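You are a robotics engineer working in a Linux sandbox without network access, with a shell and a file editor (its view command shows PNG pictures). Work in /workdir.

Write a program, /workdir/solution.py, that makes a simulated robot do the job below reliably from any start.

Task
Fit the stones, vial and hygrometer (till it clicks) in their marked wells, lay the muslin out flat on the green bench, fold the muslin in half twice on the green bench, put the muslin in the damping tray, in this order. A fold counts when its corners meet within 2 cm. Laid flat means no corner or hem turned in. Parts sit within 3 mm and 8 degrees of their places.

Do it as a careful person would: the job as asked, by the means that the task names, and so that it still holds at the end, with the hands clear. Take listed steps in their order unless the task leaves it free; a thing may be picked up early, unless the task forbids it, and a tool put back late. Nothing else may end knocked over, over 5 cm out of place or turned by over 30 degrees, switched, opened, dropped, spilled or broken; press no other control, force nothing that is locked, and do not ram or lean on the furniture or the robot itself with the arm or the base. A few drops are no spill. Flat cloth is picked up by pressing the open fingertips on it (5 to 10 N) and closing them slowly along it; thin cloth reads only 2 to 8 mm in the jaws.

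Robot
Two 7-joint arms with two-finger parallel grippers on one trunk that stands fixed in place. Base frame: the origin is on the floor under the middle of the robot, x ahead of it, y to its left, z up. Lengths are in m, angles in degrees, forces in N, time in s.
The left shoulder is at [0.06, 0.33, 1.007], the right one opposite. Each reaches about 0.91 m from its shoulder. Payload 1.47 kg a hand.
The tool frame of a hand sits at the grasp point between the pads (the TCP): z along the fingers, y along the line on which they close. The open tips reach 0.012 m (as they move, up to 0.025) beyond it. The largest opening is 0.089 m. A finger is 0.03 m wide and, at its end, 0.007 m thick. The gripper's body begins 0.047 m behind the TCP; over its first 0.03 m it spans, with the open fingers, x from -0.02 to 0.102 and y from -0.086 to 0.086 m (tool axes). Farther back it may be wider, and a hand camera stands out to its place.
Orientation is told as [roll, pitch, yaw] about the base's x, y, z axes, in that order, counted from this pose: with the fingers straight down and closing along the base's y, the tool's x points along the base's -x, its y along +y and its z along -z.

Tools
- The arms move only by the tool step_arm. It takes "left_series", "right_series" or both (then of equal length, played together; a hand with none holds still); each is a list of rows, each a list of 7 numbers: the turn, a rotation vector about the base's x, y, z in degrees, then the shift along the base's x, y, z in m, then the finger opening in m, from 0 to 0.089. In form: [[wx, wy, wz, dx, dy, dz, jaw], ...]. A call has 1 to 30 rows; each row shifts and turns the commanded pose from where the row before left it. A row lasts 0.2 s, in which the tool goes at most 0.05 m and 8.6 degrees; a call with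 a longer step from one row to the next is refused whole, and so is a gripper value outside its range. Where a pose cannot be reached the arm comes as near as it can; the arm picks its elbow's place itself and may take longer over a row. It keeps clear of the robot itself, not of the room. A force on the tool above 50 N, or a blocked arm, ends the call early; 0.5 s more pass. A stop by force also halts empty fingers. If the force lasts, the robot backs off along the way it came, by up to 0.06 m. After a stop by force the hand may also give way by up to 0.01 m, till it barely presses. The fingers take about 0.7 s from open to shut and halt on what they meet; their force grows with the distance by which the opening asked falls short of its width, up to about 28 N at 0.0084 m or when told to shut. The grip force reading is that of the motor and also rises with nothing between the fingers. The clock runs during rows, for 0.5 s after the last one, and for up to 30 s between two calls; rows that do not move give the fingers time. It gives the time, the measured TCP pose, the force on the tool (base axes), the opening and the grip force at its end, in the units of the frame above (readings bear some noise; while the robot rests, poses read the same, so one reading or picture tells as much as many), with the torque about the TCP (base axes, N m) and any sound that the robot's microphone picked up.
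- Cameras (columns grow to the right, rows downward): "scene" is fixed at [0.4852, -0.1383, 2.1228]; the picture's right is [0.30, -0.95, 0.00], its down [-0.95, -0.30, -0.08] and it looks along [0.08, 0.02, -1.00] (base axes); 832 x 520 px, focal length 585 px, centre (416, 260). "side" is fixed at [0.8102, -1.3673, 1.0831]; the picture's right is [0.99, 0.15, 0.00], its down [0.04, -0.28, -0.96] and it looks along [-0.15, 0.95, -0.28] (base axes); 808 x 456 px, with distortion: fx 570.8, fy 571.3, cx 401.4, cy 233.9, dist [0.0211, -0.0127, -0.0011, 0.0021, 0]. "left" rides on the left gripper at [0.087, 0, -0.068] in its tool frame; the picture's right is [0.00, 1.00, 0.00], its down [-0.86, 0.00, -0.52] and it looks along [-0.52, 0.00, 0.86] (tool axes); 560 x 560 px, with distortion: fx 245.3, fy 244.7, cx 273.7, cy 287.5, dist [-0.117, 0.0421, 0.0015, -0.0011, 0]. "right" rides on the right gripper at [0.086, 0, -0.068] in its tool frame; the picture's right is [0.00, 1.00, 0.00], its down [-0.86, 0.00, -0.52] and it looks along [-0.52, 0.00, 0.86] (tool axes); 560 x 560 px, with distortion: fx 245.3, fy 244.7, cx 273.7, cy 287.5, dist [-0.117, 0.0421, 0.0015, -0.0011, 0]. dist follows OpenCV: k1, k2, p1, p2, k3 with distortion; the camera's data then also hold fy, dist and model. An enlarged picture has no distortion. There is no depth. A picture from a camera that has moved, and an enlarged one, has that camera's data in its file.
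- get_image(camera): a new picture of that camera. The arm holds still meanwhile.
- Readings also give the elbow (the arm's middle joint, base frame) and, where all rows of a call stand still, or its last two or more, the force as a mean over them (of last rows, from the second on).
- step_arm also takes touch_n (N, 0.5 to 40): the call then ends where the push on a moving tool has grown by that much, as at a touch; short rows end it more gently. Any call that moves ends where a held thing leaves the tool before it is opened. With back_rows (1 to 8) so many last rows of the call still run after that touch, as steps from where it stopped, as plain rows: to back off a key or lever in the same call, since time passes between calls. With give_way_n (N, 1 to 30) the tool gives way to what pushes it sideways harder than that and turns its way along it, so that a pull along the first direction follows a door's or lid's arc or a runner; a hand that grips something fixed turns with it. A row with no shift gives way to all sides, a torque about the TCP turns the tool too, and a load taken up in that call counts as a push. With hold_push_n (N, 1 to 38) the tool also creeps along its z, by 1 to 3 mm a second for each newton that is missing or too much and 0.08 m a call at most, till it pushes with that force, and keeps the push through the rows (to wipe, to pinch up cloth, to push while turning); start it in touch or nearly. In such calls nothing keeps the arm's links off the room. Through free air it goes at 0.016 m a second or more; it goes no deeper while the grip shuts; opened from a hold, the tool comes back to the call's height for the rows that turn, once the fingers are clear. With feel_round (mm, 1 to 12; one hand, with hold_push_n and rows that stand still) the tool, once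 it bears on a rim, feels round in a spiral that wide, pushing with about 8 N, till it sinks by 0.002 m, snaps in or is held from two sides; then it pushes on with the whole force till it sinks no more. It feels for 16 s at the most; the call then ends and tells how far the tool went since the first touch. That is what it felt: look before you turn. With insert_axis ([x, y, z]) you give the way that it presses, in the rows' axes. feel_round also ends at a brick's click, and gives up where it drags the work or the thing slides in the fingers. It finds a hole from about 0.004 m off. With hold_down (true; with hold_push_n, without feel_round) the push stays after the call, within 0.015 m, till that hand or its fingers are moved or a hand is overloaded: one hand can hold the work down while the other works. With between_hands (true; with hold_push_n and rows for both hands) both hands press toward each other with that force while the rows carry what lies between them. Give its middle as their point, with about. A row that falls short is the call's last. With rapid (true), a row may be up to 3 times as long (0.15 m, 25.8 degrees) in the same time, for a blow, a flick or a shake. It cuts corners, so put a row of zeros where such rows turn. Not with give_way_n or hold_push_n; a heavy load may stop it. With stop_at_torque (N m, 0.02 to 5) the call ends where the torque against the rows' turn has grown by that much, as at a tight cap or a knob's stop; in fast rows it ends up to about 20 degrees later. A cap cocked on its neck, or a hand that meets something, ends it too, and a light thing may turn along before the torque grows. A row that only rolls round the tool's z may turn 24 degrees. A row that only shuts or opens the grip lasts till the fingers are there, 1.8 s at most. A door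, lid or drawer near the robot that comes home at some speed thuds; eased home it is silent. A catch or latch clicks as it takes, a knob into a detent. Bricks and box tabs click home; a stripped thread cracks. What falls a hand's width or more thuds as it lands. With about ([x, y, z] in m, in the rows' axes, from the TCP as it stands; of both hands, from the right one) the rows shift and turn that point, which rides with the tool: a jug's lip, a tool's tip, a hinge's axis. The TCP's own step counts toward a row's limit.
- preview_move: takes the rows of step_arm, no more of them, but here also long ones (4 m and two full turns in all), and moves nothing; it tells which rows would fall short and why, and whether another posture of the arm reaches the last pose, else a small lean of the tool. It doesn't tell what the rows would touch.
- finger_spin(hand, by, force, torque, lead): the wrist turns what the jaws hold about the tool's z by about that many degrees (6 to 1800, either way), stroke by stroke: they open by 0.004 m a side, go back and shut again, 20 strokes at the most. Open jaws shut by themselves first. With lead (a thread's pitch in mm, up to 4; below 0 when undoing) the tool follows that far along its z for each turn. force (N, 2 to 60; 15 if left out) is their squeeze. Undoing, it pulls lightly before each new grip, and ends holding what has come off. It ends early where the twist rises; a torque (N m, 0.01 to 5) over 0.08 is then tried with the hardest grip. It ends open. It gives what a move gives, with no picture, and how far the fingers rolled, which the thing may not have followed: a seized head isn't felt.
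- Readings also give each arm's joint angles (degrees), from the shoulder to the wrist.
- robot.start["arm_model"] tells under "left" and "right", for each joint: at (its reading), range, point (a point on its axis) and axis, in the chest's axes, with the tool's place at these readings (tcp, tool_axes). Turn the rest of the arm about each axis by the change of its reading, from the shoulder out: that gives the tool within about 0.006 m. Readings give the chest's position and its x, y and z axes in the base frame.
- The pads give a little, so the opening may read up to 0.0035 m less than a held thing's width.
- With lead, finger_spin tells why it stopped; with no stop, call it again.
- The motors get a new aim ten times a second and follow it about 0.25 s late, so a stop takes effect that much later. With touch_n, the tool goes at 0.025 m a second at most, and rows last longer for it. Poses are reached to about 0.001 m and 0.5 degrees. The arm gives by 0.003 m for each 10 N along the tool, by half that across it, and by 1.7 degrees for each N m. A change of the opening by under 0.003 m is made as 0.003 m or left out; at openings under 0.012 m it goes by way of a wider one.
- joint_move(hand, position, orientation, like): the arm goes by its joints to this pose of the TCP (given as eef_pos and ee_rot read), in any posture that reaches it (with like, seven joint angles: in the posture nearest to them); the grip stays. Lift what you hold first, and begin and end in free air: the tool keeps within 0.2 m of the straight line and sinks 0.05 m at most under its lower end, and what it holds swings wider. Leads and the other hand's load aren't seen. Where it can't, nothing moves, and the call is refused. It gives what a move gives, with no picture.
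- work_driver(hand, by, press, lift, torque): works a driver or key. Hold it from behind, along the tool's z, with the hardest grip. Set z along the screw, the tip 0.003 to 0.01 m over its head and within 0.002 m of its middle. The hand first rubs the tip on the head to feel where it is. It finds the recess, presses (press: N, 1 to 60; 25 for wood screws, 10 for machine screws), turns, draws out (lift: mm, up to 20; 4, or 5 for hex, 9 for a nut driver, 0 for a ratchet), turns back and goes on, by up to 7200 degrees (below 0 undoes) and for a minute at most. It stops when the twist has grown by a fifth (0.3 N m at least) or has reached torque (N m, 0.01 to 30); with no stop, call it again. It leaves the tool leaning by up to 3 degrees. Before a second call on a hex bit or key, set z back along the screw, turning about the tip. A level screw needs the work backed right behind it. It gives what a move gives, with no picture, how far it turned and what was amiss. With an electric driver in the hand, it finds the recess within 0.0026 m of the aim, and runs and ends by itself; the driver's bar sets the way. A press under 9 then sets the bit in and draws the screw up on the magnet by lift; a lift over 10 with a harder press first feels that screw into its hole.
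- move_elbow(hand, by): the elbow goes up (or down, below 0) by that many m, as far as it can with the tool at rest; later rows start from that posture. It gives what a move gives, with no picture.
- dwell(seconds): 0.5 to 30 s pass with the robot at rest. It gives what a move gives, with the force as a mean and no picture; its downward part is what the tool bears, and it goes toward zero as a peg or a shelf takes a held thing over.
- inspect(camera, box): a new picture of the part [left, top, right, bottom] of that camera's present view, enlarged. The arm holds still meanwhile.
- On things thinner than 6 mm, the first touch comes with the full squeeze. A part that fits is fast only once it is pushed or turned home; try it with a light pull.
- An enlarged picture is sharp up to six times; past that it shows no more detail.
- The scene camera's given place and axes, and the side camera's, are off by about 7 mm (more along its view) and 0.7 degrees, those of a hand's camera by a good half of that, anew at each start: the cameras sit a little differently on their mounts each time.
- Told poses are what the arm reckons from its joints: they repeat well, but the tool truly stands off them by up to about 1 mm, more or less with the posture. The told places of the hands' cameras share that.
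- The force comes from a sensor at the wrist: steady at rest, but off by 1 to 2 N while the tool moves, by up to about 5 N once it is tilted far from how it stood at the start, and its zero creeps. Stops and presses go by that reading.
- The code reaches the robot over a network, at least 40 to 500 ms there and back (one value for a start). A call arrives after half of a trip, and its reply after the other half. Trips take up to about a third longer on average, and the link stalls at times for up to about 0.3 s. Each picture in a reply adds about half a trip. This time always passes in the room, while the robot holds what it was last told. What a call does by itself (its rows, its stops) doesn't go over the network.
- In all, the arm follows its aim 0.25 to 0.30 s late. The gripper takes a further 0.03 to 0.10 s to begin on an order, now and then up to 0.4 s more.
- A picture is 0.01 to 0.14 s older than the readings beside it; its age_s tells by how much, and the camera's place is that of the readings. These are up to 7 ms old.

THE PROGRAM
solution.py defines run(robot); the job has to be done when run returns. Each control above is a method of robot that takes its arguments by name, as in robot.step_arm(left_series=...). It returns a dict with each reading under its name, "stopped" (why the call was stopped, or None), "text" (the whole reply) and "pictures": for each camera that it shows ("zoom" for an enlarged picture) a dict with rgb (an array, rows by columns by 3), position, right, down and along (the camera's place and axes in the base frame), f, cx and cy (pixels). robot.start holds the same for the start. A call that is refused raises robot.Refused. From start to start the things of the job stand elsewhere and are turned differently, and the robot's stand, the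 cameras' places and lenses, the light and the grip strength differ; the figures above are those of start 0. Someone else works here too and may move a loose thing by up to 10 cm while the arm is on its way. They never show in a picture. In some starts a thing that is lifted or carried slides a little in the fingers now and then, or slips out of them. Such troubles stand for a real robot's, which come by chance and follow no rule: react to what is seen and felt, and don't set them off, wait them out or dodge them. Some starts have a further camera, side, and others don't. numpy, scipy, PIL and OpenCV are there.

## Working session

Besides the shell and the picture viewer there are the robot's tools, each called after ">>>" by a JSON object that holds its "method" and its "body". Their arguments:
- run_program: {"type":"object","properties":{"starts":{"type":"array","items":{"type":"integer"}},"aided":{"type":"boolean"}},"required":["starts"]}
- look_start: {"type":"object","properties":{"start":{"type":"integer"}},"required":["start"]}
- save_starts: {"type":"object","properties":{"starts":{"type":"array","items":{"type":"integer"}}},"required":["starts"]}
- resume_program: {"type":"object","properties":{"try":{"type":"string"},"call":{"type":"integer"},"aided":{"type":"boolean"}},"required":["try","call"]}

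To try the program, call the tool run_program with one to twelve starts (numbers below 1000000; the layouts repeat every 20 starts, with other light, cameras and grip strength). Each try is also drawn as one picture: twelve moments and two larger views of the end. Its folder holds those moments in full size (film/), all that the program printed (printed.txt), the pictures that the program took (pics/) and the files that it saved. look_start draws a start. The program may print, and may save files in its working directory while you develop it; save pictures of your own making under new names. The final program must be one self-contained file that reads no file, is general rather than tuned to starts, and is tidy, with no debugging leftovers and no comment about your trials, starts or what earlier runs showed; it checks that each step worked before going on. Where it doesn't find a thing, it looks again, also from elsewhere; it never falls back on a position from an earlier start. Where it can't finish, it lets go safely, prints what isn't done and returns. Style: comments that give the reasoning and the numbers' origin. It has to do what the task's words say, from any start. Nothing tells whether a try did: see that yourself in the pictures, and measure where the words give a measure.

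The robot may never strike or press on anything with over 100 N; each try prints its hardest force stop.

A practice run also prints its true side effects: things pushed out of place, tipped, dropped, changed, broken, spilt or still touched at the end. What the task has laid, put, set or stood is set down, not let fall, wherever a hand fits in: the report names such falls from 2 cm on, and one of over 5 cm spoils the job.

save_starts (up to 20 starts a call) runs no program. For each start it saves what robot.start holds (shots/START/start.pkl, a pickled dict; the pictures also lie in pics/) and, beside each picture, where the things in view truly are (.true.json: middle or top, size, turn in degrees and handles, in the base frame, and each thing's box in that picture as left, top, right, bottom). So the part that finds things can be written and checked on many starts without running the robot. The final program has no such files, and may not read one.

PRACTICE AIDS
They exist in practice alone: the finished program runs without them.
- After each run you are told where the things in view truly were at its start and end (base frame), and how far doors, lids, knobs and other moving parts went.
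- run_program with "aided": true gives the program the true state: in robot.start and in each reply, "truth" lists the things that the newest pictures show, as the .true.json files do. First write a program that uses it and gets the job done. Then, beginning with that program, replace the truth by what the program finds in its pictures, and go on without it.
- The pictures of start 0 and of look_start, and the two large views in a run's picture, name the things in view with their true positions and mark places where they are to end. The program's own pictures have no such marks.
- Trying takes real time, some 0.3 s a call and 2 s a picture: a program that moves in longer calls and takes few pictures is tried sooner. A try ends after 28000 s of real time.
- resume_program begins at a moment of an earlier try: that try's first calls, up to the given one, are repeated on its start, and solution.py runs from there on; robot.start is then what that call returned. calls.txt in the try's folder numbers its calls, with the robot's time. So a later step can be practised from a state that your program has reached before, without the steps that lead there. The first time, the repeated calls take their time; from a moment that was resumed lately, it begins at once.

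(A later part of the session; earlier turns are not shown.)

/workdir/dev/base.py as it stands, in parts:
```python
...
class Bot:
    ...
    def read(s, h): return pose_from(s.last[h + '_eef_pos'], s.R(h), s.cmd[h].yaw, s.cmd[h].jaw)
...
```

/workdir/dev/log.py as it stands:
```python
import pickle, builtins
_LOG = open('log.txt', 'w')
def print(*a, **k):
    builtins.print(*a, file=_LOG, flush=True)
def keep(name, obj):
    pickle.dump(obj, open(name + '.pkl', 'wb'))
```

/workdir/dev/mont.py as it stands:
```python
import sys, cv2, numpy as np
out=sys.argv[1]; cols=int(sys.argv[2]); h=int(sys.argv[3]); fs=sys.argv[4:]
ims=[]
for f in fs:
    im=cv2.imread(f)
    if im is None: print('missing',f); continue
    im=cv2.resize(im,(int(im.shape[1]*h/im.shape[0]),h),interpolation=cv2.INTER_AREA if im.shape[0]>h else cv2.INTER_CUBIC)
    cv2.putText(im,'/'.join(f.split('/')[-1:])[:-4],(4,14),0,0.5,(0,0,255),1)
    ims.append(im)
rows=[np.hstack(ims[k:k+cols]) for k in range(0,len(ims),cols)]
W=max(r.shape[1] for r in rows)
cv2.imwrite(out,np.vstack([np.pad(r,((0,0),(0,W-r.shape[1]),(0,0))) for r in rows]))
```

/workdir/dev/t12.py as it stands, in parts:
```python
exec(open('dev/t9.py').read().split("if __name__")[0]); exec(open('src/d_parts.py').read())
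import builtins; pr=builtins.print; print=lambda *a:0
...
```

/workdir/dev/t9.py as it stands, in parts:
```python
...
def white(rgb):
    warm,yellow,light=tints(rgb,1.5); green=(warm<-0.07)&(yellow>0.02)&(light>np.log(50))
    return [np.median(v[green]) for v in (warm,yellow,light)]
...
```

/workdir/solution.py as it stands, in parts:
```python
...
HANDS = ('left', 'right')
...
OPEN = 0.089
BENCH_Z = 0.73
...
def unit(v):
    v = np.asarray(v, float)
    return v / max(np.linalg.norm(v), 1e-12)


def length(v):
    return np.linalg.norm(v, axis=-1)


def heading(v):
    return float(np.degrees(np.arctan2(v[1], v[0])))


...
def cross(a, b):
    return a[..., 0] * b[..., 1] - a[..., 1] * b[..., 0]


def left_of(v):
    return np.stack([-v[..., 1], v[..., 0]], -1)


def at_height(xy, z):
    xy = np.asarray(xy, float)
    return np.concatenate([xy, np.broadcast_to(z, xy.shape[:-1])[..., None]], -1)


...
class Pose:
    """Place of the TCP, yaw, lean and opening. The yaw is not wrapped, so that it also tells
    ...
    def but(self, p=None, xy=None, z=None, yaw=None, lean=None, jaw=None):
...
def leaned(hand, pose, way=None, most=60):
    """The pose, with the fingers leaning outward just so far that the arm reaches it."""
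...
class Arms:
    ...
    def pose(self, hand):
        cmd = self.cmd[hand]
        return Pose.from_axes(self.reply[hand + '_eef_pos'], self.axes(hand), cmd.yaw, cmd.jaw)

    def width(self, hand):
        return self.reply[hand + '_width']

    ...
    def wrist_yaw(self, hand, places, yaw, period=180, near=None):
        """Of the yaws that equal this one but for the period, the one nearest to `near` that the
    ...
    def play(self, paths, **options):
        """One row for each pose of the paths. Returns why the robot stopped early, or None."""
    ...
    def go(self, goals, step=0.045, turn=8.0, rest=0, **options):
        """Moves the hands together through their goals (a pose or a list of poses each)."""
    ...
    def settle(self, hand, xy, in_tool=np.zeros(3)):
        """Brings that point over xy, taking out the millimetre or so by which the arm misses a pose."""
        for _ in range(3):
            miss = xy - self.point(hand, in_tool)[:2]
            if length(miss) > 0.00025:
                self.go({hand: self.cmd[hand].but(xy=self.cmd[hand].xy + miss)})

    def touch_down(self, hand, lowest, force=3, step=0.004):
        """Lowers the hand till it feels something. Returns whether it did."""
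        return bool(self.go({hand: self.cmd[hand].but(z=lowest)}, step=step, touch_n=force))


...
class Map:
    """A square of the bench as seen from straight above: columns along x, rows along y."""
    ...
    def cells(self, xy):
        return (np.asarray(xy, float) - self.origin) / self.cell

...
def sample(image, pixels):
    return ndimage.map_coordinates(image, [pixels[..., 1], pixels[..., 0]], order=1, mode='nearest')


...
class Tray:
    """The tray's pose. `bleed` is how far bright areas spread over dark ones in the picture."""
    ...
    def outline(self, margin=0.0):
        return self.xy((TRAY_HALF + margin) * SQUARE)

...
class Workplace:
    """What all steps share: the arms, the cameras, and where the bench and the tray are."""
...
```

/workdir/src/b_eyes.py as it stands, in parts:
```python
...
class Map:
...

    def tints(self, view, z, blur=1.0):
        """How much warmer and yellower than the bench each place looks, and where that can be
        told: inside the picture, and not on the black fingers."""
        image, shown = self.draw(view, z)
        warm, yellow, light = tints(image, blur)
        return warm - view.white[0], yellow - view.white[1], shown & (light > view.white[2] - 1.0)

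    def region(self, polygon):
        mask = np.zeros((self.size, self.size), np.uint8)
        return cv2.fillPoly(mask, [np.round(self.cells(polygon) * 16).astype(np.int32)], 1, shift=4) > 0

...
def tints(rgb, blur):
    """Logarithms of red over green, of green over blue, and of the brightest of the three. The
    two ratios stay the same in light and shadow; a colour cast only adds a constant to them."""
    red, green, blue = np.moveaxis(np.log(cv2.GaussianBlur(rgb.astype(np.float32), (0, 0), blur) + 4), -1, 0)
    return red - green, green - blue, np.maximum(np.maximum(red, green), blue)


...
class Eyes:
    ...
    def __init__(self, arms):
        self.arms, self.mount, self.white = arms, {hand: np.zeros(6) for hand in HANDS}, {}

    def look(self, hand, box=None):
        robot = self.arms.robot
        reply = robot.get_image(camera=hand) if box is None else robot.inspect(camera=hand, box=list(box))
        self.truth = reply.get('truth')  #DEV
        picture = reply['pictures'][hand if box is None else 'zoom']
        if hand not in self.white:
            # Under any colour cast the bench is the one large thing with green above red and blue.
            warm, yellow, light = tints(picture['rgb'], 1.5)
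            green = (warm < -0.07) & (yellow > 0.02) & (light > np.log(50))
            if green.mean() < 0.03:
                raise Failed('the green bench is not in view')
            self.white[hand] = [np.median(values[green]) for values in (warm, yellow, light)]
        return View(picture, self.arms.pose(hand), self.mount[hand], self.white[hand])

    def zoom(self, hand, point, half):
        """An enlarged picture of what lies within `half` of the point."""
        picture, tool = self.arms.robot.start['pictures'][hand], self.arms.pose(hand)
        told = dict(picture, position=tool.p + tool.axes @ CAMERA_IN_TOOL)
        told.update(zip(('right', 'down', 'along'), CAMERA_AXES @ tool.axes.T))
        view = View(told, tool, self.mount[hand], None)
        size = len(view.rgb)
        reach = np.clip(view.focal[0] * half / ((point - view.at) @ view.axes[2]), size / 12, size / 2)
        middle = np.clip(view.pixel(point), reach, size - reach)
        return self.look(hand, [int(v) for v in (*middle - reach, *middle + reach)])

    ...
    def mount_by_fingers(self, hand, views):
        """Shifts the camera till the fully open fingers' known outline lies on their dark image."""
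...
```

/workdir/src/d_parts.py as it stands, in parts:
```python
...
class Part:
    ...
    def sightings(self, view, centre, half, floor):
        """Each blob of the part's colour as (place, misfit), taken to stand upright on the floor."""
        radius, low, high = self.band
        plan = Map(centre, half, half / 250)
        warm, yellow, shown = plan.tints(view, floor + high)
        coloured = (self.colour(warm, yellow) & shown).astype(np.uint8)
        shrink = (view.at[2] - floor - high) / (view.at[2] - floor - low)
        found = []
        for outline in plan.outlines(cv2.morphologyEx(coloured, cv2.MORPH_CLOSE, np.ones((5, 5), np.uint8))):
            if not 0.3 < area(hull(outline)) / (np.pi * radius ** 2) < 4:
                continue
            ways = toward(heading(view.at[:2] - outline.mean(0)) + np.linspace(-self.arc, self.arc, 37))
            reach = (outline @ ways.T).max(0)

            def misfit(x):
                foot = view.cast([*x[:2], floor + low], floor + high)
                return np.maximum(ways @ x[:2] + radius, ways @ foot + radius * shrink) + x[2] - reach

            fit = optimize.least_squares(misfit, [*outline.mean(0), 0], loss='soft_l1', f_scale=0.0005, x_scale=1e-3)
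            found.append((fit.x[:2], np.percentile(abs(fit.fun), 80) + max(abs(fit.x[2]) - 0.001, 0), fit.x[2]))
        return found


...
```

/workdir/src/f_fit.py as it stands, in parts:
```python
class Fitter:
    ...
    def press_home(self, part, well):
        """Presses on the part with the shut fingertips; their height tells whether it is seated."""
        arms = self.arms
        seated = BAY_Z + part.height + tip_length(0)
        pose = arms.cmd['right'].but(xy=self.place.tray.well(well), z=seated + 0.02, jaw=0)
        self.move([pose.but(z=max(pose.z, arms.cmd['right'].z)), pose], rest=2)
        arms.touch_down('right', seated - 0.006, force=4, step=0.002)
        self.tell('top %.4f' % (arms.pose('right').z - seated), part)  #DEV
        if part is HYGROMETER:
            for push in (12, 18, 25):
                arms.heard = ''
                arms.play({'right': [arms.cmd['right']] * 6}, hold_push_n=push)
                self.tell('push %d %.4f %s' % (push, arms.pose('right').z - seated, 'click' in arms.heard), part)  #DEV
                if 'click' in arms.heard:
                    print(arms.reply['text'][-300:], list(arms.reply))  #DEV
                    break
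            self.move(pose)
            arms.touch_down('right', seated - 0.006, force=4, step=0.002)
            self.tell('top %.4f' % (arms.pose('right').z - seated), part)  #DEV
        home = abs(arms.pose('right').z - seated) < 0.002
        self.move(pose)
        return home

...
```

View /workdir/v/a.png

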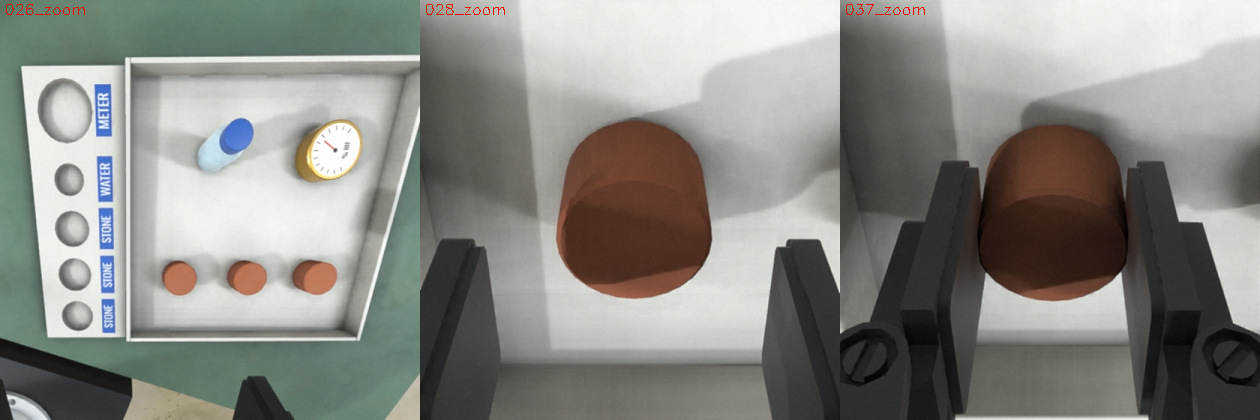

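```bash
cd /workdir; python3 - <<'EOF'
import cv2, numpy as np
im=cv2.imread('runs/012_start48/pics/037_zoom.png')[...,::-1]
print(im.shape)
s=im.shape[0]/420
for n,(x,y) in dict(top=(215,245),side=(215,160),finger=(110,230),pad=(125,280),pad2=(305,280),tray=(215,60)).items():
    c=im[int(y*s)-3:int(y*s)+3,int(x*s)-3:int(x*s)+3].reshape(-1,3).mean(0)+4; print(n,c.round(), np.log(c[0]/c[1]).round(2), np.log(c[1]/c[2]).round(2))
im=cv2.imread('runs/012_start48/pics/026_zoom.png')[...,::-1]; print(im[20:40,200:300].reshape(-1,3).mean(0))
im=cv2.imread('runs/012_start48/pics/000_right.png')[...,::-1]; print(np.median(im[100:200,100:400].reshape(-1,3),0))
EOF
cat dev/cloth1.py
```

```text
(560, 560, 3)
top [54. 33. 25.] 0.48 0.3
side [109.  68.  50.] 0.48 0.31
finger [51. 51. 50.] -0.01 0.03
pad [68. 64. 61.] 0.07 0.05
pad2 [78. 74. 71.] 0.05 0.04
tray [213. 216. 210.] -0.01 0.03
[ 94.3285 122.736  106.5955]
[187. 181. 162.]
def slack(b, h, q):
    z = q.R[:, 2]; d = q.p - b.shoulder[h]
    out = unit([d[0], d[1], 0]); u = unit(out - z * (out @ z))
    return 0.649 - np.linalg.norm(d - 0.247 * z - 0.076 * u)
def leaned(b, h, q, most=45, way=None, spare=0.02):
    way = unit(q.p[:2] - b.shoulder[h][:2]) if way is None else np.asarray(way, float)
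    for a in np.arange(0, most + 0.1, 2.5):
        r = q.but(lean=q.lean + a * way)
        if slack(b, h, r) >= spare: return r
    return None

class Plan:
    def __init__(s, centre, half, res=0.001):
        s.res = res; s.o = np.asarray(centre, float)[:2] - half; s.n = int(round(2 * half / res))
    def xy(s, uv): return s.o + np.asarray(uv, float) * s.res
    def uv(s, xy): return (np.asarray(xy, float) - s.o) / s.res
    def of(s, view, z, rows=None):
        g = np.arange(s.n); p = s.xy(np.stack(np.meshgrid(g, g), -1))
        P = np.dstack([p, np.full((s.n, s.n), z)])
        uv = view.pixel(P).astype(np.float32); H, W = view.rgb.shape[:2]
        ok = (uv[..., 0] > 0) & (uv[..., 0] < W - 1) & (uv[..., 1] > 0) & (uv[..., 1] < (rows or H) - 1) & ((P - view.at) @ view.axes[2] > 0.02)
        return cv2.remap(view.rgb, uv[..., 0], uv[..., 1], cv2.INTER_LINEAR), ok

def tints(rgb, blur=1.2):
    L = np.log(cv2.GaussianBlur(rgb.astype(np.float32), (0, 0), blur) + 4)
    return L[..., 0] - L[..., 1], L[..., 2] - L[..., 1], L[..., 1]
def bench_tint(rg, bg, ok):
    g = ok & (rg < -0.08) & (bg < -0.02) & (rg > -0.4)
    return np.median(rg[g]), np.median(bg[g])

def picture(b, h, box=None):
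    o = b.r.get_image(camera=h) if box is None else b.r.inspect(camera=h, box=[int(x) for x in box])
    b.seen = o.get('truth')
    return View(o['pictures'][h if box is None else 'zoom'], b.R(h) @ b.shift[h])
def calibrate(b, h):
    pic = b.r.get_image(camera=h)['pictures'][h]
    b.shift[h], sc, _ = finger_shift(pic, np.array(b.last[h + '_eef_pos']), b.R(h), b.width(h))
    print('shift', h, b.shift[h].round(4), round(sc, 2))
CAM = np.array([0.087, 0, -0.068])
def aim(b, h, at, target, yaw):
    """camera at `at`, target 19 deg above the picture's middle"""
    want = unit(np.asarray(target, float) - at)
    def miss(l): return Pose(at, yaw, l).R @ [-np.sin(np.radians(12)), 0, np.cos(np.radians(12))] - want
    q = Pose(at, yaw, optimize.least_squares(miss, [0.1, 0.1]).x, 0.089)
    return q.but(p=at - q.R @ CAM)

def cloth_mask(b, plan, view, z, rows=None):
    im, ok = plan.of(view, z, rows)
    rg, bg, L = tints(im); r0, b0 = bench_tint(rg, bg, ok)
    zone = np.zeros(ok.shape, np.uint8); cv2.fillConvexPoly(zone, plan.uv(b.bench).round().astype(np.int32), 1)
    zone = cv2.erode(zone, np.ones((13, 13), np.uint8))
    cv2.fillConvexPoly(zone, plan.uv(b.tray_box).round().astype(np.int32), 0)
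    m = (ok & (zone > 0) & (rg > r0 + 0.12) & (L > np.median(L[ok & (zone > 0)]) - 0.9)).astype(np.uint8)
    m = cv2.morphologyEx(m, cv2.MORPH_OPEN, np.ones((3, 3), np.uint8))
    cs, _ = cv2.findContours(m, cv2.RETR_EXTERNAL, cv2.CHAIN_APPROX_NONE)
    c = max(cs, key=cv2.contourArea)
    m[:] = 0; cv2.drawContours(m, [c], -1, 1, -1)
    return im, m, plan.xy(c[:, 0])
def resample(c, step=0.001):
    c = ndimage.gaussian_filter1d(c, 1.2, axis=0, mode='wrap')
    if np.sum(c[:, 0] * np.roll(c[:, 1], -1) - c[:, 1] * np.roll(c[:, 0], -1)) < 0: c = c[::-1]
    c = np.vstack([c, c[:1]]); s = np.r_[0, np.cumsum(np.linalg.norm(np.diff(c, axis=0), axis=1))]
    t = np.arange(0, s[-1], step)
    return np.c_[np.interp(t, s, c[:, 0]), np.interp(t, s, c[:, 1])]
def cross(a, b): return a[..., 0] * b[..., 1] - a[..., 1] * b[..., 0]
def tips(c):
    n = len(c)
    a, d = c - np.roll(c, 14, 0), np.roll(c, -14, 0) - c
    turn = np.degrees(np.arctan2(cross(a, d), np.sum(a * d, 1)))
    out = []
    for i in np.flatnonzero((turn == ndimage.maximum_filter1d(turn, 41, mode='wrap')) & (turn > 22)):
        dirs, runs, pts = [], [], []
        for sg in (-1, 1):
            seg = c[(i + sg * np.arange(4, 32)) % n]; m = seg.mean(0)
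            v = np.linalg.svd(seg - m)[2][0]; v = v * np.sign(v @ (m - c[i]))
            run = 10
            for k in range(20, min(400, n // 2), 10):
                seg = c[(i + sg * np.arange(3, k)) % n]
                if np.abs(cross(seg - seg[0], unit(seg[-1] - seg[0]))).max() > 0.0015 + 0.04 * k * 0.001: break
                run = k
            dirs.append(v); runs.append(run * 0.001); pts.append(m)
        ang = np.degrees(np.arccos(np.clip(dirs[0] @ dirs[1], -1, 1)))
        t = cross(pts[1] - pts[0], dirs[1]) / (cross(dirs[0], dirs[1]) + 1e-9)
        apex = pts[0] + t * dirs[0]
        blunt = np.linalg.norm(c[(i + np.arange(-8, 9)) % n] - apex, axis=1).min()
        score = np.exp(-((ang - 90) / 18) ** 2) * np.exp(-(max(blunt - 0.002, 0) / 0.003) ** 2) * (0.4 + 0.6 * min(min(runs), 0.08) / 0.08)
        out.append(dict(i=i, p=c[i], into=unit(dirs[0] + dirs[1]), ang=ang, runs=runs, blunt=blunt, score=score, dirs=dirs))
    return out

def look(b, centre, tag):
    h = 'left'
    b.go(right=Pose([0.33, -0.42, 1.05], b.legal_yaw('right', [0.33, -0.42], 90, 360), (0, 0), 0.089), left=b.cmd[h].but(z=max(0.95, b.cmd[h].p[2])))
    out = unit(centre - b.shoulder[h][:2]); side = np.array([-out[1], out[0]]); views = []
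    for off in (-0.15 * out + 0.14 * side, -0.15 * out - 0.17 * side, 0.10 * out, -0.02 * out):
        at = np.array([*(centre + off), BENCH_Z + 0.5])
        q = aim(b, h, at, [*centre, BENCH_Z], heading(out) + 180)
        b.go1(h, q, step=0.048)
        views.append(picture(b, h, [100, 10, 450, 360]))
    t = [t for t in b.seen or [] if t['name'] == 'muslin']; t = t[0] if t else None
    plan = Plan(centre, 0.36)
    im, m, c = cloth_mask(b, plan, views[-1], BENCH_Z + 0.002, rows=490)
    c = resample(c); T = tips(c)
    keep(tag, dict(views=[v.__dict__ for v in views], truth=t, centre=centre, bench=b.bench, tray_box=b.tray_box))
    for k in T:
        u = plan.uv(k['p']).astype(int); cv2.circle(im, tuple(map(int, u)), 6, (255, 0, 0), 1); cv2.putText(im, '%.2f' % k['score'], tuple(map(int, u + 6)), 0, 0.6, (255, 0, 0), 2)
    if t:
        for p in t['own_corners']:
            u = plan.uv(p[:2]).astype(int); cv2.circle(im, tuple(map(int, u)), 3, (0, 0, 255), -1)
        print(tag, 'truth', t['own_corners'], t['lies_open'], t['top_z'])
    b.dbg = (im, plan, tag)
    return c, T, m.sum() * 1e-6
def dbg_save(b, picks=()):
    im, plan, tag = b.dbg
    for k in picks: cv2.circle(im, tuple(map(int, plan.uv(k['p']))), 14, (255, 255, 0), 2)
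    cv2.imwrite(tag + '.png', im[..., ::-1])

def grip_pose(b, h, k, near=None, jaw=0.056, inset=0.036):
    xy = k['p'] + (inset - jaw / 2) * k['into']
    return Pose([*xy, 0.755], b.legal_yaw(h, xy, heading(k['into']) + 90, near=near), (0, 0), jaw)
def pinch2(b, G, push=7):
    b.go(**{h: [q.but(z=max(0.9, min(b.cmd[h].p[2], 0.95))), q.but(z=0.765)] for h, q in G.items()}, step=0.048)
    for h, q in G.items():
        b.go1(h, q.but(z=0.745), step=0.004, touch_n=3)
    P = {h: [b.cmd[h]] * 2 + [b.cmd[h].but(jaw=j) for j in np.linspace(G[h].jaw, 0.014, 7)[1:]] + [b.cmd[h].but(jaw=0)] * 2 for h in G}
    b.play(P, hold_push_n=push)
    for h in G: b.show('pinched', h)
def release(b, hs):
    b.go(**{h: b.cmd[h].but(jaw=0.04) for h in hs})
    b.go(**{h: [b.cmd[h].but(z=0.80), b.cmd[h].but(z=0.90)] for h in hs}, step=0.03)

def one_hand(b, k):
    h = 'left'
    pinch2(b, {h: grip_pose(b, h, k, near=180)})
    q = b.cmd[h]
    top = leaned(b, h, q.but(p=[b.x0 + 0.12, b.yc - 0.14, 1.24]))
    b.go1(h, [q.but(z=0.86), top], rest=2); b.show('up', h)
    b.go1(h, q.but(p=[b.x0 + 0.04, b.yc + 0.2, 0.765]), step=0.035)
    release(b, [h])
def two_hand(b, kl, kr):
    pinch2(b, {'left': grip_pose(b, 'left', kl, near=270), 'right': grip_pose(b, 'right', kr, near=110)})
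    span = np.linalg.norm(b.cmd['left'].p - b.cmd['right'].p)
    b.go(**{h: b.cmd[h].but(z=0.85) for h in HANDS})
    def at(x, z, span):
        return {h: leaned(b, h, Pose([x, b.yc + sg * span / 2, z], y, (0, 0), 0), way=(1, 0), most=60) for h, sg, y in (('left', 1, 270), ('right', -1, 90))}
    b.go(**at(b.x0 + 0.2, 1.13, span - 0.01))
    for h in HANDS: b.show('up', h)
    st = b.go(**at(b.x0 + 0.2, 1.13, 0.48), step=0.005, touch_n=2.5); print(st)
    for h in HANDS: b.show('taut', h)
    span = np.linalg.norm(b.cmd['left'].p - b.cmd['right'].p) - 0.008; print('span', span)
    b.go(**at(b.x0 + 0.36, 1.13, span), rest=2)
    b.zoom_on('scene', [0.6, b.yc, 0.9], 0.3)
    b.go(**at(b.x0 + 0.02, 0.765, span), step=0.035)
    release(b, HANDS)

def setup(b):
    b.shift = {}
    T = {t['name']: t for t in b.r.get_image(camera='scene')['truth']}
    for c in ('left', 'right', 'side'):
        for t in b.r.get_image(camera=c)['truth']: T.setdefault(t['name'], t)
    x, y, _ = T['green bench']['top']
    b.bench = np.array([[x - .39, y - .59], [x + .39, y - .59], [x + .39, y + .36], [x + .16, y + .59], [x - .39, y + .59]])
    tr = T['damping tray']; u = toward(tr['yaw']); v = toward(tr['yaw'] + 90); c = np.array(tr['centre'][:2])
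    b.tray_box = np.array([c + i * 0.14 * u + j * 0.185 * v for i, j in ((-1, -1), (1, -1), (1, 1), (-1, 1))])
    b.x0 = max(x - .39 + 0.04, 0.30); b.yc = min((b.tray_box[:, 1].max() + y + .59) / 2, max(0.1, b.tray_box[:, 1].max() + 0.22))
    print('x0', b.x0, 'yc', b.yc)
    return T, c, u, v

def scene_plan(b, tag, centre=(0.47, 0.1), half=0.26):
    o = b.zoom_on('scene', [*centre, 0.73], half + 0.03)
    t = [t for t in o.get('truth', []) if t['name'] == 'muslin']
    t = t[0] if t else b.truth()
    im, _ = Plan(centre, half).of(View(o['pictures']['zoom']), 0.732)
    cv2.imwrite(tag + '.png', im[..., ::-1]); print(tag, t['own_corners'], t['lies_open'], t['top_z'])
    return t
def hand_plan(b, tag, centre=(0.47, 0.1), half=0.26, H=0.45):
    h = 'left'; centre = np.array(centre)
    b.go(right=Pose([0.33, -0.38, 0.98], b.legal_yaw('right', [0.33, -0.42], 90, 360), (0, 0), b.cmd['right'].jaw), left=b.cmd[h].but(z=max(0.9, b.cmd[h].p[2])), step=0.048)
    out = unit(centre - b.shoulder[h][:2])
    b.go1(h, aim(b, h, np.array([*centre, BENCH_Z + H]), [*centre, BENCH_Z], heading(out) + 180), step=0.048)
    v = picture(b, h, [100, 10, 450, 360])
    t = [t for t in b.seen if t['name'] == 'muslin'][0]
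    pl = Plan(centre, half); im, _ = pl.of(v, 0.732)
    for p in t['own_corners']: cv2.circle(im, tuple(map(int, pl.uv(p[:2]))), 2, (0, 0, 255), -1)
    cv2.putText(im, '%.2f ' % t['lies_open'] + ' '.join('%d' % round(1000 * (p[2] - 0.731)) for p in t['own_corners']), (5, 2 * int(half * 1000) - 8), 0, 0.7, (255, 255, 0), 2)
    cv2.imwrite(tag + '.png', im[..., ::-1]); print(tag, t['own_corners'], t['lies_open'], t['top_z'])
    return t
def wipe(b, h, start, end, hold_at, push=2.5, hold=10):
    o = other(h); d = unit(end - start)
    q = Pose([*start, 0.765], b.legal_yaw(h, start, heading(d) + 90), (0, 0), 0.0)
    k = Pose([*hold_at, 0.765], b.legal_yaw(o, hold_at, heading(d) + 90), (0, 0), 0.0)
    b.go(**{h: [q.but(z=0.88), q], o: [k.but(z=0.88), k]}, step=0.048)
    b.go1(o, k.but(z=0.745), step=0.004, touch_n=3)
    b.play({o: [b.cmd[o]] * 4}, hold_push_n=hold, hold_down=True); b.show('hold', o)
    b.go1(h, q.but(z=0.745), step=0.004, touch_n=2)
    b.go1(h, b.cmd[h].but(xy=end), step=0.008, hold_push_n=push); b.show('wiped', h); b.show('hold', o)
    b.go(**{x: b.cmd[x].but(z=0.82) for x in HANDS})
```

```bash
cd /workdir; python3 - <<'EOF'
p='src/b_eyes.py'; s=open(p).read()
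s=s.replace('''    def tints(self, view, z, blur=1.0):''','''    def tints(self, view, z, blur=1.0, shade=1.0):''')
s=s.replace('''        told: inside the picture, and not on the black fingers."""''','''        told: inside the picture, and at most `shade` darker than the bench (the fingers are black)."""''')
s=s.replace("light > view.white[2] - 1.0)","light > view.white[2] - shade)")
open(p,'w').write(s)
p='src/d_parts.py'; s=open(p).read()
s=s.replace("plan.tints(view, floor + high)","plan.tints(view, floor + high, shade=1.7)")
open(p,'w').write(s)
p='src/f_fit.py'; s=open(p).read()
s=s.replace("'click' in arms.heard","'heard' in arms.heard")
open(p,'w').write(s)
EOF
ls runs/006_start0 | head -30; python3 dev/mont.py v/a.png 5 300 $(for s in 0 1 2 3; do for k in 0 1 2 3 4; do echo runs/006_start$s/look$k.png; done; done)
```

```text
calls.txt
film
film.png
log.txt
look0.pkl
look0.png
look1.pkl
look1.png
look2.pkl
look2.png
look3.pkl
look3.png
look4.pkl
look4.png
pics
printed.txt
solution.py
tray.pkl
```

View /workdir/v/a.png

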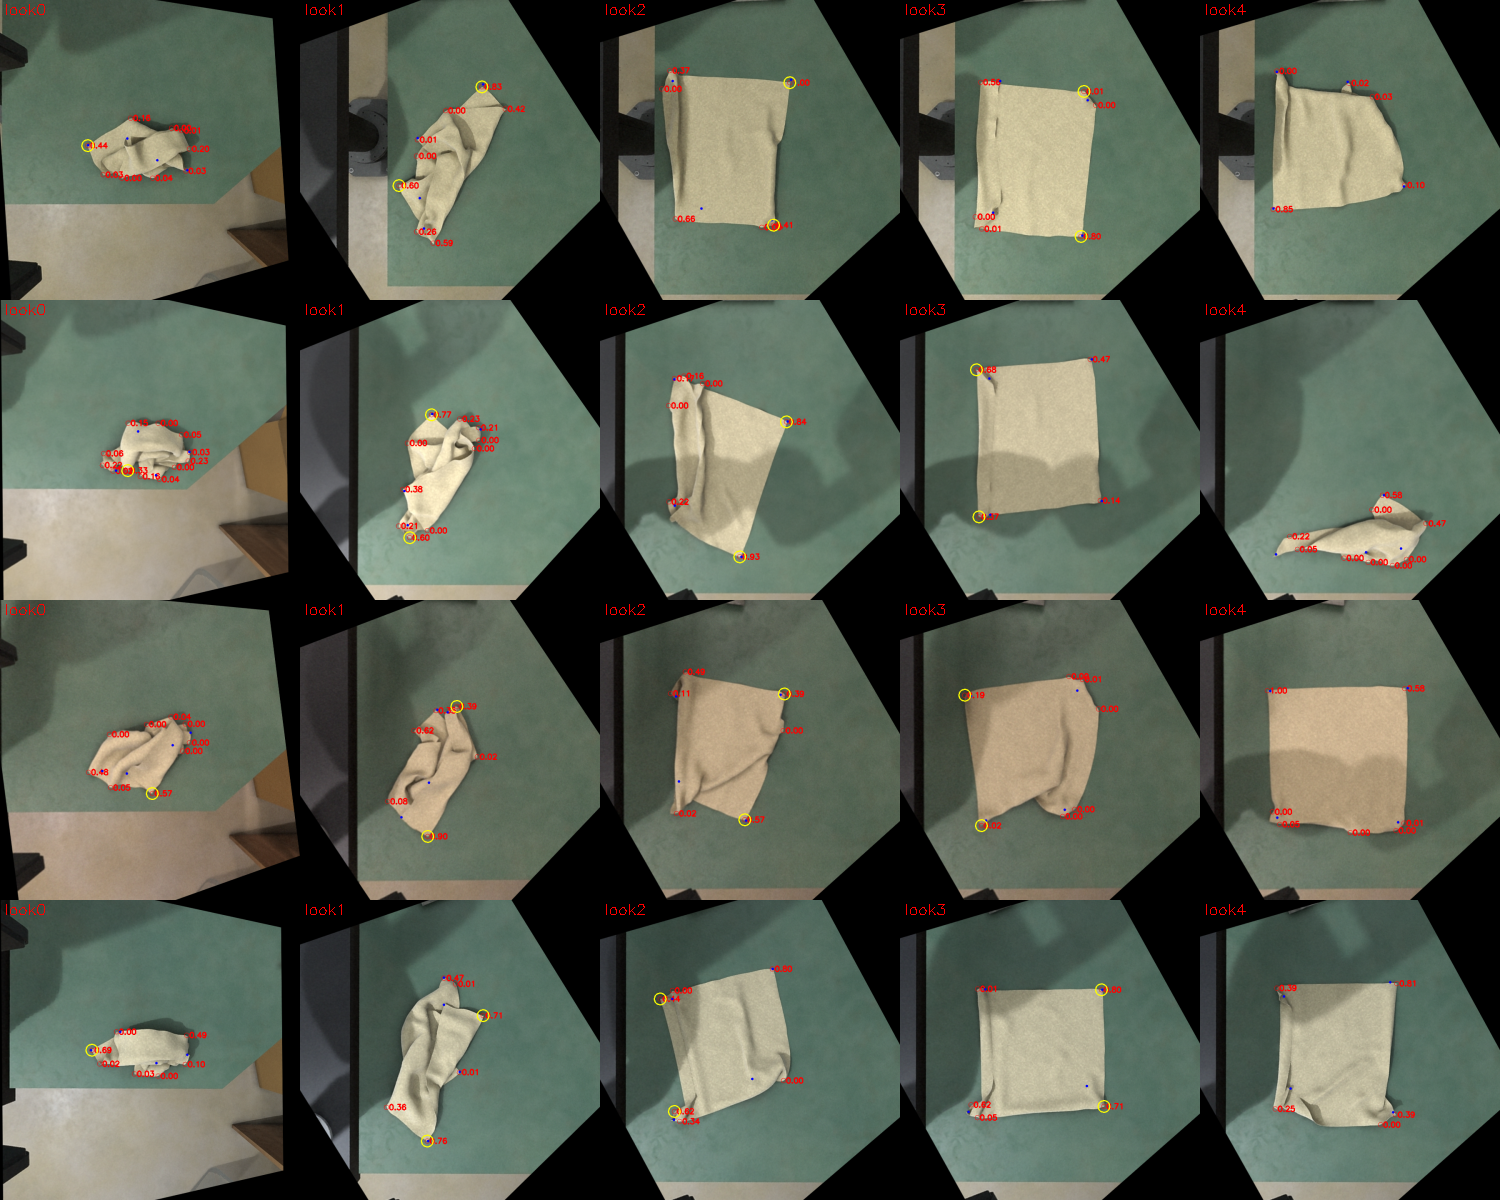

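```bash
cd /workdir; python3 - <<'EOF'
import pickle
s=pickle.load(open('shots/0/start.pkl','rb'))
m=s['arm_model']['left']
print(m.keys() if isinstance(m,dict) else type(m))
J=m['joints'] if 'joints' in m else m
for j in J: print(j if not isinstance(j,dict) else (j['range'], j['at']))
print([k for k in s])
EOF
grep -h "joints allow" runs/011_start21/log.txt | head -3; sed -n 108,118p runs/006_start2/calls.txt; grep look4 runs/006_start2/log.txt
```

```text
dict_keys(['at', 'range', 'point', 'axis', 'slides', 'tcp', 'tool_axes'])
at
range
point
axis
slides
tcp
tool_axes
['stopped', 'text', 'time', 'left_eef_pos', 'left_ee_rot', 'left_wrist_force', 'left_moment', 'left_width', 'left_grasp_force', 'left_joint angles', 'left_elbow', 'right_eef_pos', 'right_ee_rot', 'right_wrist_force', 'right_moment', 'right_width', 'right_grasp_force', 'right_joint angles', 'right_elbow', 'chest position', 'chest axes', 'pictures', 'arm_model']
   TEXT ["left joints allow a turn about the tool's z of: [60.0, -360.0]", "right joints allow a turn about the tool's z of: [60.0, -360.0]"]
   TEXT ["left joints allow a turn about the tool's z of: [160.0, -280.0]", "right joints allow a turn about the tool's z of: [300.0, -110.0]"]
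   TEXT ["left joints allow a turn about the tool's z of: [160.0, -270.0]", "right joints allow a turn about the tool's z of: [280.0, -90.0]"]
108 224.9 s step_arm
109 225.1 s inspect
110 227.3 s step_arm
111 227.5 s inspect
112 228.9 s step_arm
113 229.2 s inspect
look4 truth [[0.289, -0.057, 0.741], [0.618, -0.064, 0.731], [0.596, 0.258, 0.73], [0.305, 0.247, 0.731]] 0.94 0.75
```

```bash
cd /workdir; python3 - <<'EOF'
import pickle
s=pickle.load(open('shots/0/start.pkl','rb'))
for h in ('left','right'): print(s['arm_model'][h]['range'])
EOF
cat > src/g_sheet.py <<'EOF'


# ---------------------------------------------------------------- seeing the muslin

SIDE = 0.33                     # the muslin is a square
CLOTH_Z = BENCH_Z + 0.002


def evenly(outline, step=0.001):
    """The outline, smoothed, running anticlockwise, with a point each millimetre."""
    line = ndimage.gaussian_filter1d(outline, 1.2, axis=0, mode='wrap')
    if np.sum(cross(line, np.roll(line, -1, 0))) < 0:
        line = line[::-1]
    line = np.vstack([line, line[:1]])
    way = np.r_[0, np.cumsum(length(np.diff(line, axis=0)))]
    return np.stack([np.interp(np.arange(0, way[-1], step), way, values) for values in line.T], -1)


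def cloth_mask(place, plan, view, z=CLOTH_Z):
    """The muslin looks 0.25 warmer than the bench. So do the floor and the tray, which are left out."""
    warm, yellow, shown = plan.tints(view, z, 1.2)
    bench = ndimage.binary_erosion(plan.region(place.bench), iterations=int(0.006 / plan.cell))
    mask = shown & (warm > 0.12) & bench & ~plan.region(place.tray.outline(0.015))
    return cv2.morphologyEx(mask.astype(np.uint8), cv2.MORPH_OPEN, np.ones((3, 3), np.uint8))
EOF
cat > dev/x_common.py <<'EOF'

def truth_of(place, name='muslin', cams=('scene', 'left', 'right')):
    for cam in cams:
        T = [t for t in place.arms.robot.get_image(camera=cam).get('truth', []) if t['name'] == name]
        if T: return T[0]

def quick_setup(robot):
    """skips survey and calibration; bench and tray from the truth"""
    place = Workplace(robot); arms, eyes = place.arms, place.eyes
    T = {}
    for c in ('scene', 'left', 'right'):
        for t in robot.get_image(camera=c)['truth']: T.setdefault(t['name'], t)
    x, y, _ = T['green bench']['top']
    place.bench = np.array([[x - .39, y - .59], [x + .39, y - .59], [x + .39, y + .36], [x + .16, y + .59], [x - .39, y + .59]])
    tr = T['damping tray']; place.tray = Tray(*tr['centre'][:2], tr['yaw'])
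    arms.go({hand: arms.cmd[hand].but(z=max(0.95, arms.cmd[hand].z), jaw=OPEN) for hand in HANDS})
    arms.go({hand: Pose([0.42, s * 0.27, 1.05], 180, jaw=OPEN) for hand, s in zip(HANDS, (1, -1))})
    for h in HANDS: eyes.mount_by_fingers(h, [eyes.look(h)])
    return place

SHOTS = []
def shot(place, hand, tag, half=0.055, point=None):
    arms = place.arms
    point = arms.point(hand, np.array([0, 0, 0.015])) if point is None else point
    v = place.eyes.zoom(hand, point, half)
    im = cv2.resize(v.rgb, (250, 250), interpolation=cv2.INTER_AREA)
    cv2.putText(im, tag, (3, 14), 0, 0.5, (255, 255, 0), 1)
    SHOTS.append(im); return v
def sheet_out(name, cols):
    S = SHOTS + [SHOTS[0] * 0] * (-len(SHOTS) % cols)
    cv2.imwrite(name + '.png', np.vstack([np.hstack(S[i:i + cols]) for i in range(0, len(S), cols)])[..., ::-1])
EOF
cat > dev/x1.py <<'EOF'

def run(robot):
    import traceback
    try:
        place = quick_setup(robot); arms = place.arms
        h = 'right'
        C = np.array(truth_of(place)['own_corners'])[:, :2]; print(C)
        a, b = C[1], C[2]                      # far edge, from the right corner
        along = unit(b - a); into = left_of(along)
        for k, (s, inset, jaw) in enumerate([(0.016, 0.012, 0.03), (0.07, 0.02, 0.04), (0.13, 0.03, 0.05), (0.19, 0.045, 0.06)]):
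            hem = a + s * along
            xy = hem + (inset - jaw / 2) * into
            yaw = arms.wrist_yaw(h, xy, heading(into) + 90, near=90)
            q = leaned(h, Pose([*xy, 0.77], yaw, jaw=jaw), way=along)
            arms.go({h: [q.but(z=0.85), q]})
            arms.touch_down(h, 0.745)
            arms.play({h: [arms.cmd[h]] * 3}, hold_push_n=7)
            shot(place, h, 'inset %d jaw %d' % (inset * 1e3, jaw * 1e3))
            for js in (np.linspace(jaw, 0.014, 6)[1:], [0, 0]):
                arms.play({h: [arms.cmd[h].but(jaw=j) for j in js]}, hold_push_n=7)
                shot(place, h, 'w %.1f' % (arms.width(h) * 1e3))
            down = arms.pose(h)
            arms.go({h: down.but(z=down.z + 0.03)})
            shot(place, h, 'up w %.1f' % (arms.width(h) * 1e3))
            arms.go({h: down.but(z=down.z + 0.002)})
            arms.go({h: arms.cmd[h].but(jaw=0.03)}, rest=2)
            shot(place, h, 'open')
            arms.go({h: arms.cmd[h].but(z=0.79)})
            shot(place, h, 'clear', point=at_height(hem, 0.735))
            print(k, truth_of(place)['own_corners'])
            sheet_out('sheet', 6)
    except Exception:
        print(traceback.format_exc())
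EOF
python3 - <<'EOF'
p='/workdir/src/b_eyes.py'; s=open(p).read()
s=s.replace("self.arms, self.mount, self.white = arms, {hand: np.zeros(6) for hand in HANDS}, {}","self.arms, self.mount, self.white, self.lens = arms, {hand: np.zeros(6) for hand in HANDS}, {}, {}")
s=s.replace("""            self.white[hand] = [np.median(values[green]) for values in (warm, yellow, light)]
""","""            self.white[hand] = [np.median(values[green]) for values in (warm, yellow, light)]
            self.lens[hand] = picture
""")
s=s.replace("""        picture, tool = self.arms.robot.start['pictures'][hand], self.arms.pose(hand)
        told = dict(picture, position""","""        tool = self.arms.pose(hand)
        told = dict(self.lens[hand], position""")
open(p,'w').write(s)
EOF
cat dev/log.py src/[a-g]_*.py dev/x_common.py dev/x1.py > solution.py
```

```text
[[-175.0, 175.0], [-116.0, 118.0], [-175.0, 175.0], [-3.0, 181.0], [-175.0, 175.0], [-95.0, 178.0], [-175.0, 175.0]]
[[-175.0, 175.0], [-116.0, 118.0], [-175.0, 175.0], [-3.0, 181.0], [-175.0, 175.0], [-95.0, 178.0], [-175.0, 175.0]]
```

>>> {"method": "resume_program", "body": {"try": "006_start2", "call": 113, "aided": true}}

```text
start 2: the program ran to its end; ended at 319 s after 72 calls; force stops 0; side effects: none; picture: runs/013_start2/film.png
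truly, at the start (base frame, m): damping tray middle [0.374, -0.443, 0.745], turned -172.0 degrees; clay stone middle [0.414, -0.327, 0.749], turned 8.0 degrees; clay stone middle [0.423, -0.394, 0.749], turned 8.0 degrees; clay stone middle [0.432, -0.461, 0.749], turned 8.0 degrees; water vial middle [0.319, -0.45, 0.774], turned 8.0 degrees; hygrometer middle [0.306, -0.351, 0.748], turned -172.0 degrees; muslin middle [0.534, 0.27, 0.747], its own corners [[0.589, 0.259, 0.731], [0.632, 0.229, 0.74], [0.479, 0.326, 0.746], [0.42, 0.321, 0.731]], 23% lying open; green bench top [0.58, -0.18, 0.73], turned -90.0 degrees; damper top [0.368, -0.4, 0.737], turned -172.0 degrees; filter flannel middle [0.675, -0.653, 0.75], its own corners [[0.663, -0.658, 0.731], [0.598, -0.74, 0.74], [0.628, -0.741, 0.771], [0.797, -0.591, 0.731]], 26% lying open
truly, at the end (base frame, m): damping tray middle [0.374, -0.443, 0.745], turned -172.0 degrees; clay stone middle [0.414, -0.327, 0.749], turned 8.0 degrees; clay stone middle [0.423, -0.394, 0.749], turned 8.0 degrees; clay stone middle [0.432, -0.461, 0.749], turned 8.0 degrees; water vial middle [0.319, -0.45, 0.774], turned 8.0 degrees; hygrometer middle [0.306, -0.351, 0.748], turned -172.0 degrees; muslin middle [0.507, 0.091, 0.733], its own corners [[0.377, -0.099, 0.741], [0.673, 0.001, 0.731], [0.618, 0.264, 0.731], [0.344, 0.206, 0.731]], 84% lying open; green bench top [0.58, -0.18, 0.73], turned -90.0 degrees; damper top [0.368, -0.4, 0.737], turned -172.0 degrees; cork tip stand middle [0.735, 0.075, 0.568], turned 90.0 degrees
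```

```bash
cd /workdir; cat runs/013_start2/log.txt | cut -c1-250
```

```text
fingers left [ 2.9 -3.2 -2.3] 0.15
fingers right [ 2.9 -2.8 -3.1] 0.17
[[ 0.289 -0.057]
 [ 0.618 -0.064]
 [ 0.596  0.258]
 [ 0.305  0.247]]
0 [[0.303, -0.066, 0.741], [0.628, -0.061, 0.731], [0.596, 0.257, 0.73], [0.306, 0.243, 0.731]]
1 [[0.318, -0.074, 0.741], [0.639, -0.06, 0.731], [0.596, 0.258, 0.73], [0.313, 0.232, 0.731]]
   TEXT ['right hand out of reach, approached as far as the arm can: row 2 (row 2: joint 1 at its end (1 is at the shoulder); short by 0.036 m and 0.0 degrees)']
   off right [ 0.0029 -0.0273  0.0509]
2 [[0.333, -0.079, 0.741], [0.658, -0.042, 0.731], [0.6, 0.261, 0.731], [0.324, 0.226, 0.731]]
   TEXT ['right hand out of reach, approached as far as the arm can: row 1 (row 1: joint 1 at its end (1 is at the shoulder); short by 0.031 m and 0.0 degrees)']
   off right [ 0.0169 -0.0837  0.0202]
3 [[0.377, -0.099, 0.741], [0.673, 0.001, 0.731], [0.618, 0.264, 0.731], [0.344, 0.206, 0.731]]
```

View /workdir/runs/013_start2/sheet.png

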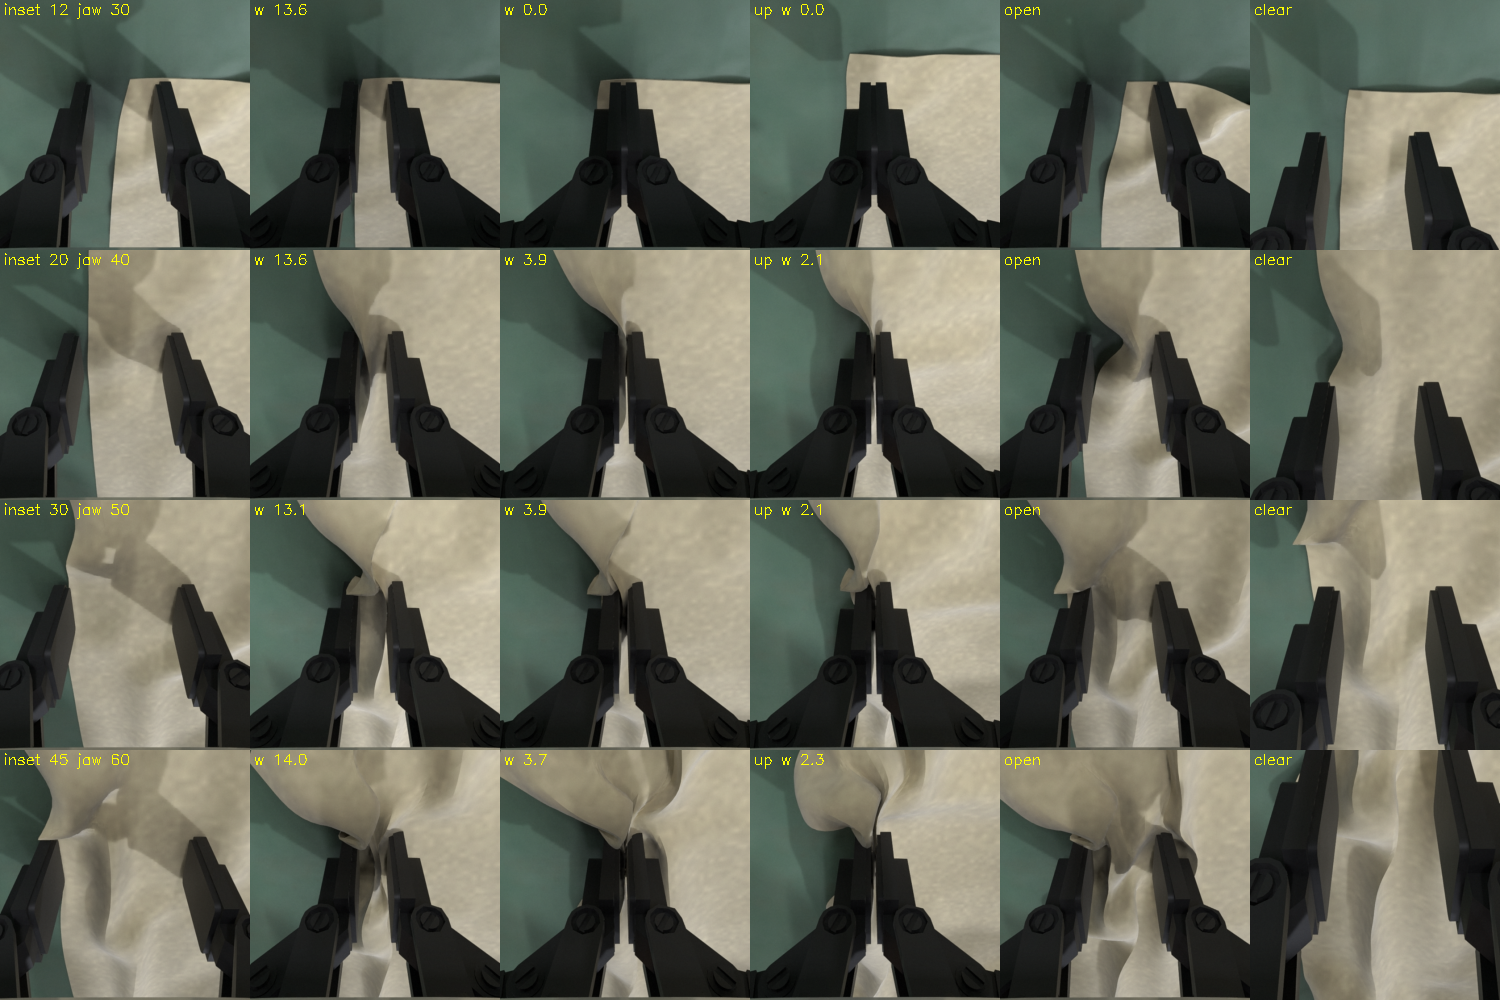

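```bash
cd /workdir; cat >> dev/x_common.py <<'EOF'

def hem_at(place, hand, p, into, span=0.03):
    v = place.eyes.zoom(hand, at_height(p, CLOTH_Z), 0.06)
    plan = Map(p, 0.06, 0.0005); m = cloth_mask(place, plan, v)
    t = np.arange(-span, span, 0.0005)
    vals = sample(m.astype(float), plan.cells(p + t[:, None] * into))
    return p + t[np.argmax(vals > 0.5)] * into

def joints(arms): print('   J', arms.reply['left_joint angles'], arms.reply['right_joint angles'])
EOF
cat > dev/x2.py <<'EOF'

def test(place, h, hem, into, inset, gap=0.012, tilt=0, push=7, near=90, rows=7):
    arms = place.arms
    jaw = inset + gap
    yaw = arms.wrist_yaw(h, hem, heading(into) + 90, near=near)
    q = Pose([*hem, 0.81], yaw, tilt * into, jaw=0.07)
    arms.go({h: [q.but(z=0.85), q]})
    hem = hem_at(place, h, hem, into)
    tip = np.array([0, 0, 0.024])
    arms.go({h: q.but(z=0.765, jaw=jaw)})
    arms.settle(h, hem + (inset - jaw / 2) * into, tip)
    arms.touch_down(h, 0.745)
    arms.play({h: [arms.cmd[h]] * 3}, hold_push_n=push)
    shot(place, h, 'in %d gap %d tilt %d F%d' % (inset * 1e3, gap * 1e3, tilt, push))
    for js in (np.linspace(jaw, 0.014, rows)[1:], [0, 0]):
        c = arms.cmd[h]
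        arms.play({h: [c.but(jaw=j, xy=c.xy + (c.jaw - j) / 2 * into) for j in js]}, hold_push_n=push)
        shot(place, h, 'w %.1f' % (arms.width(h) * 1e3))
    down = arms.pose(h)
    arms.go({h: down.but(z=down.z + 0.025)})
    shot(place, h, 'up w %.1f' % (arms.width(h) * 1e3))
    arms.go({h: down.but(z=down.z + 0.002)})
    arms.go({h: arms.cmd[h].but(jaw=0.05, xy=arms.cmd[h].xy - 0.025 * into)}, step=0.006, rest=1)
    shot(place, h, 'open')
    arms.go({h: arms.cmd[h].but(z=0.79)})
    shot(place, h, 'clear', point=at_height(hem, 0.735))
    sheet_out('sheet', 6)

def run(robot):
    import traceback
    try:
        place = quick_setup(robot); arms = place.arms; joints(arms)
        for h, s in zip(HANDS, (1, -1)):
            arms.reply = robot.joint_move(hand=h, position=[0.42, s * 0.27, 1.05], orientation=[0, 0, 180], like=[s * 10, 0, 0, 100, 0, 80, 0])
        joints(arms)
        C = np.array(truth_of(place)['own_corners'])[:, :2]; print(C)
        a, b = C[1], C[2]; along = unit(b - a); into = left_of(along)
        test(place, 'right', a + 0.016 * along, into, 0.028, tilt=3)
        arms.go({'right': Pose([0.42, -0.35, 0.95], 180)})
        test(place, 'left', a + 0.14 * along, into, 0.02, tilt=3, near=270)
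        test(place, 'left', a + 0.24 * along, into, 0.036, tilt=3, near=270)
        arms.go({'left': Pose([0.42, 0.35, 0.95], 180)})
        a, b = C[0], C[1]; along = unit(b - a); into = left_of(along)
        test(place, 'right', a + 0.2 * along, into, 0.024, tilt=3, near=180)
        test(place, 'right', a + 0.11 * along, into, 0.032, tilt=3, near=180)
        a, b = C[3], C[0]; along = unit(b - a); into = left_of(along)
        test(place, 'right', b - 0.016 * along, into, 0.028, tilt=0)
        joints(arms)
    except Exception:
        print(traceback.format_exc())
EOF
cat dev/log.py src/[a-g]_*.py dev/x_common.py dev/x2.py > solution.py
```

```text
(no output)
```

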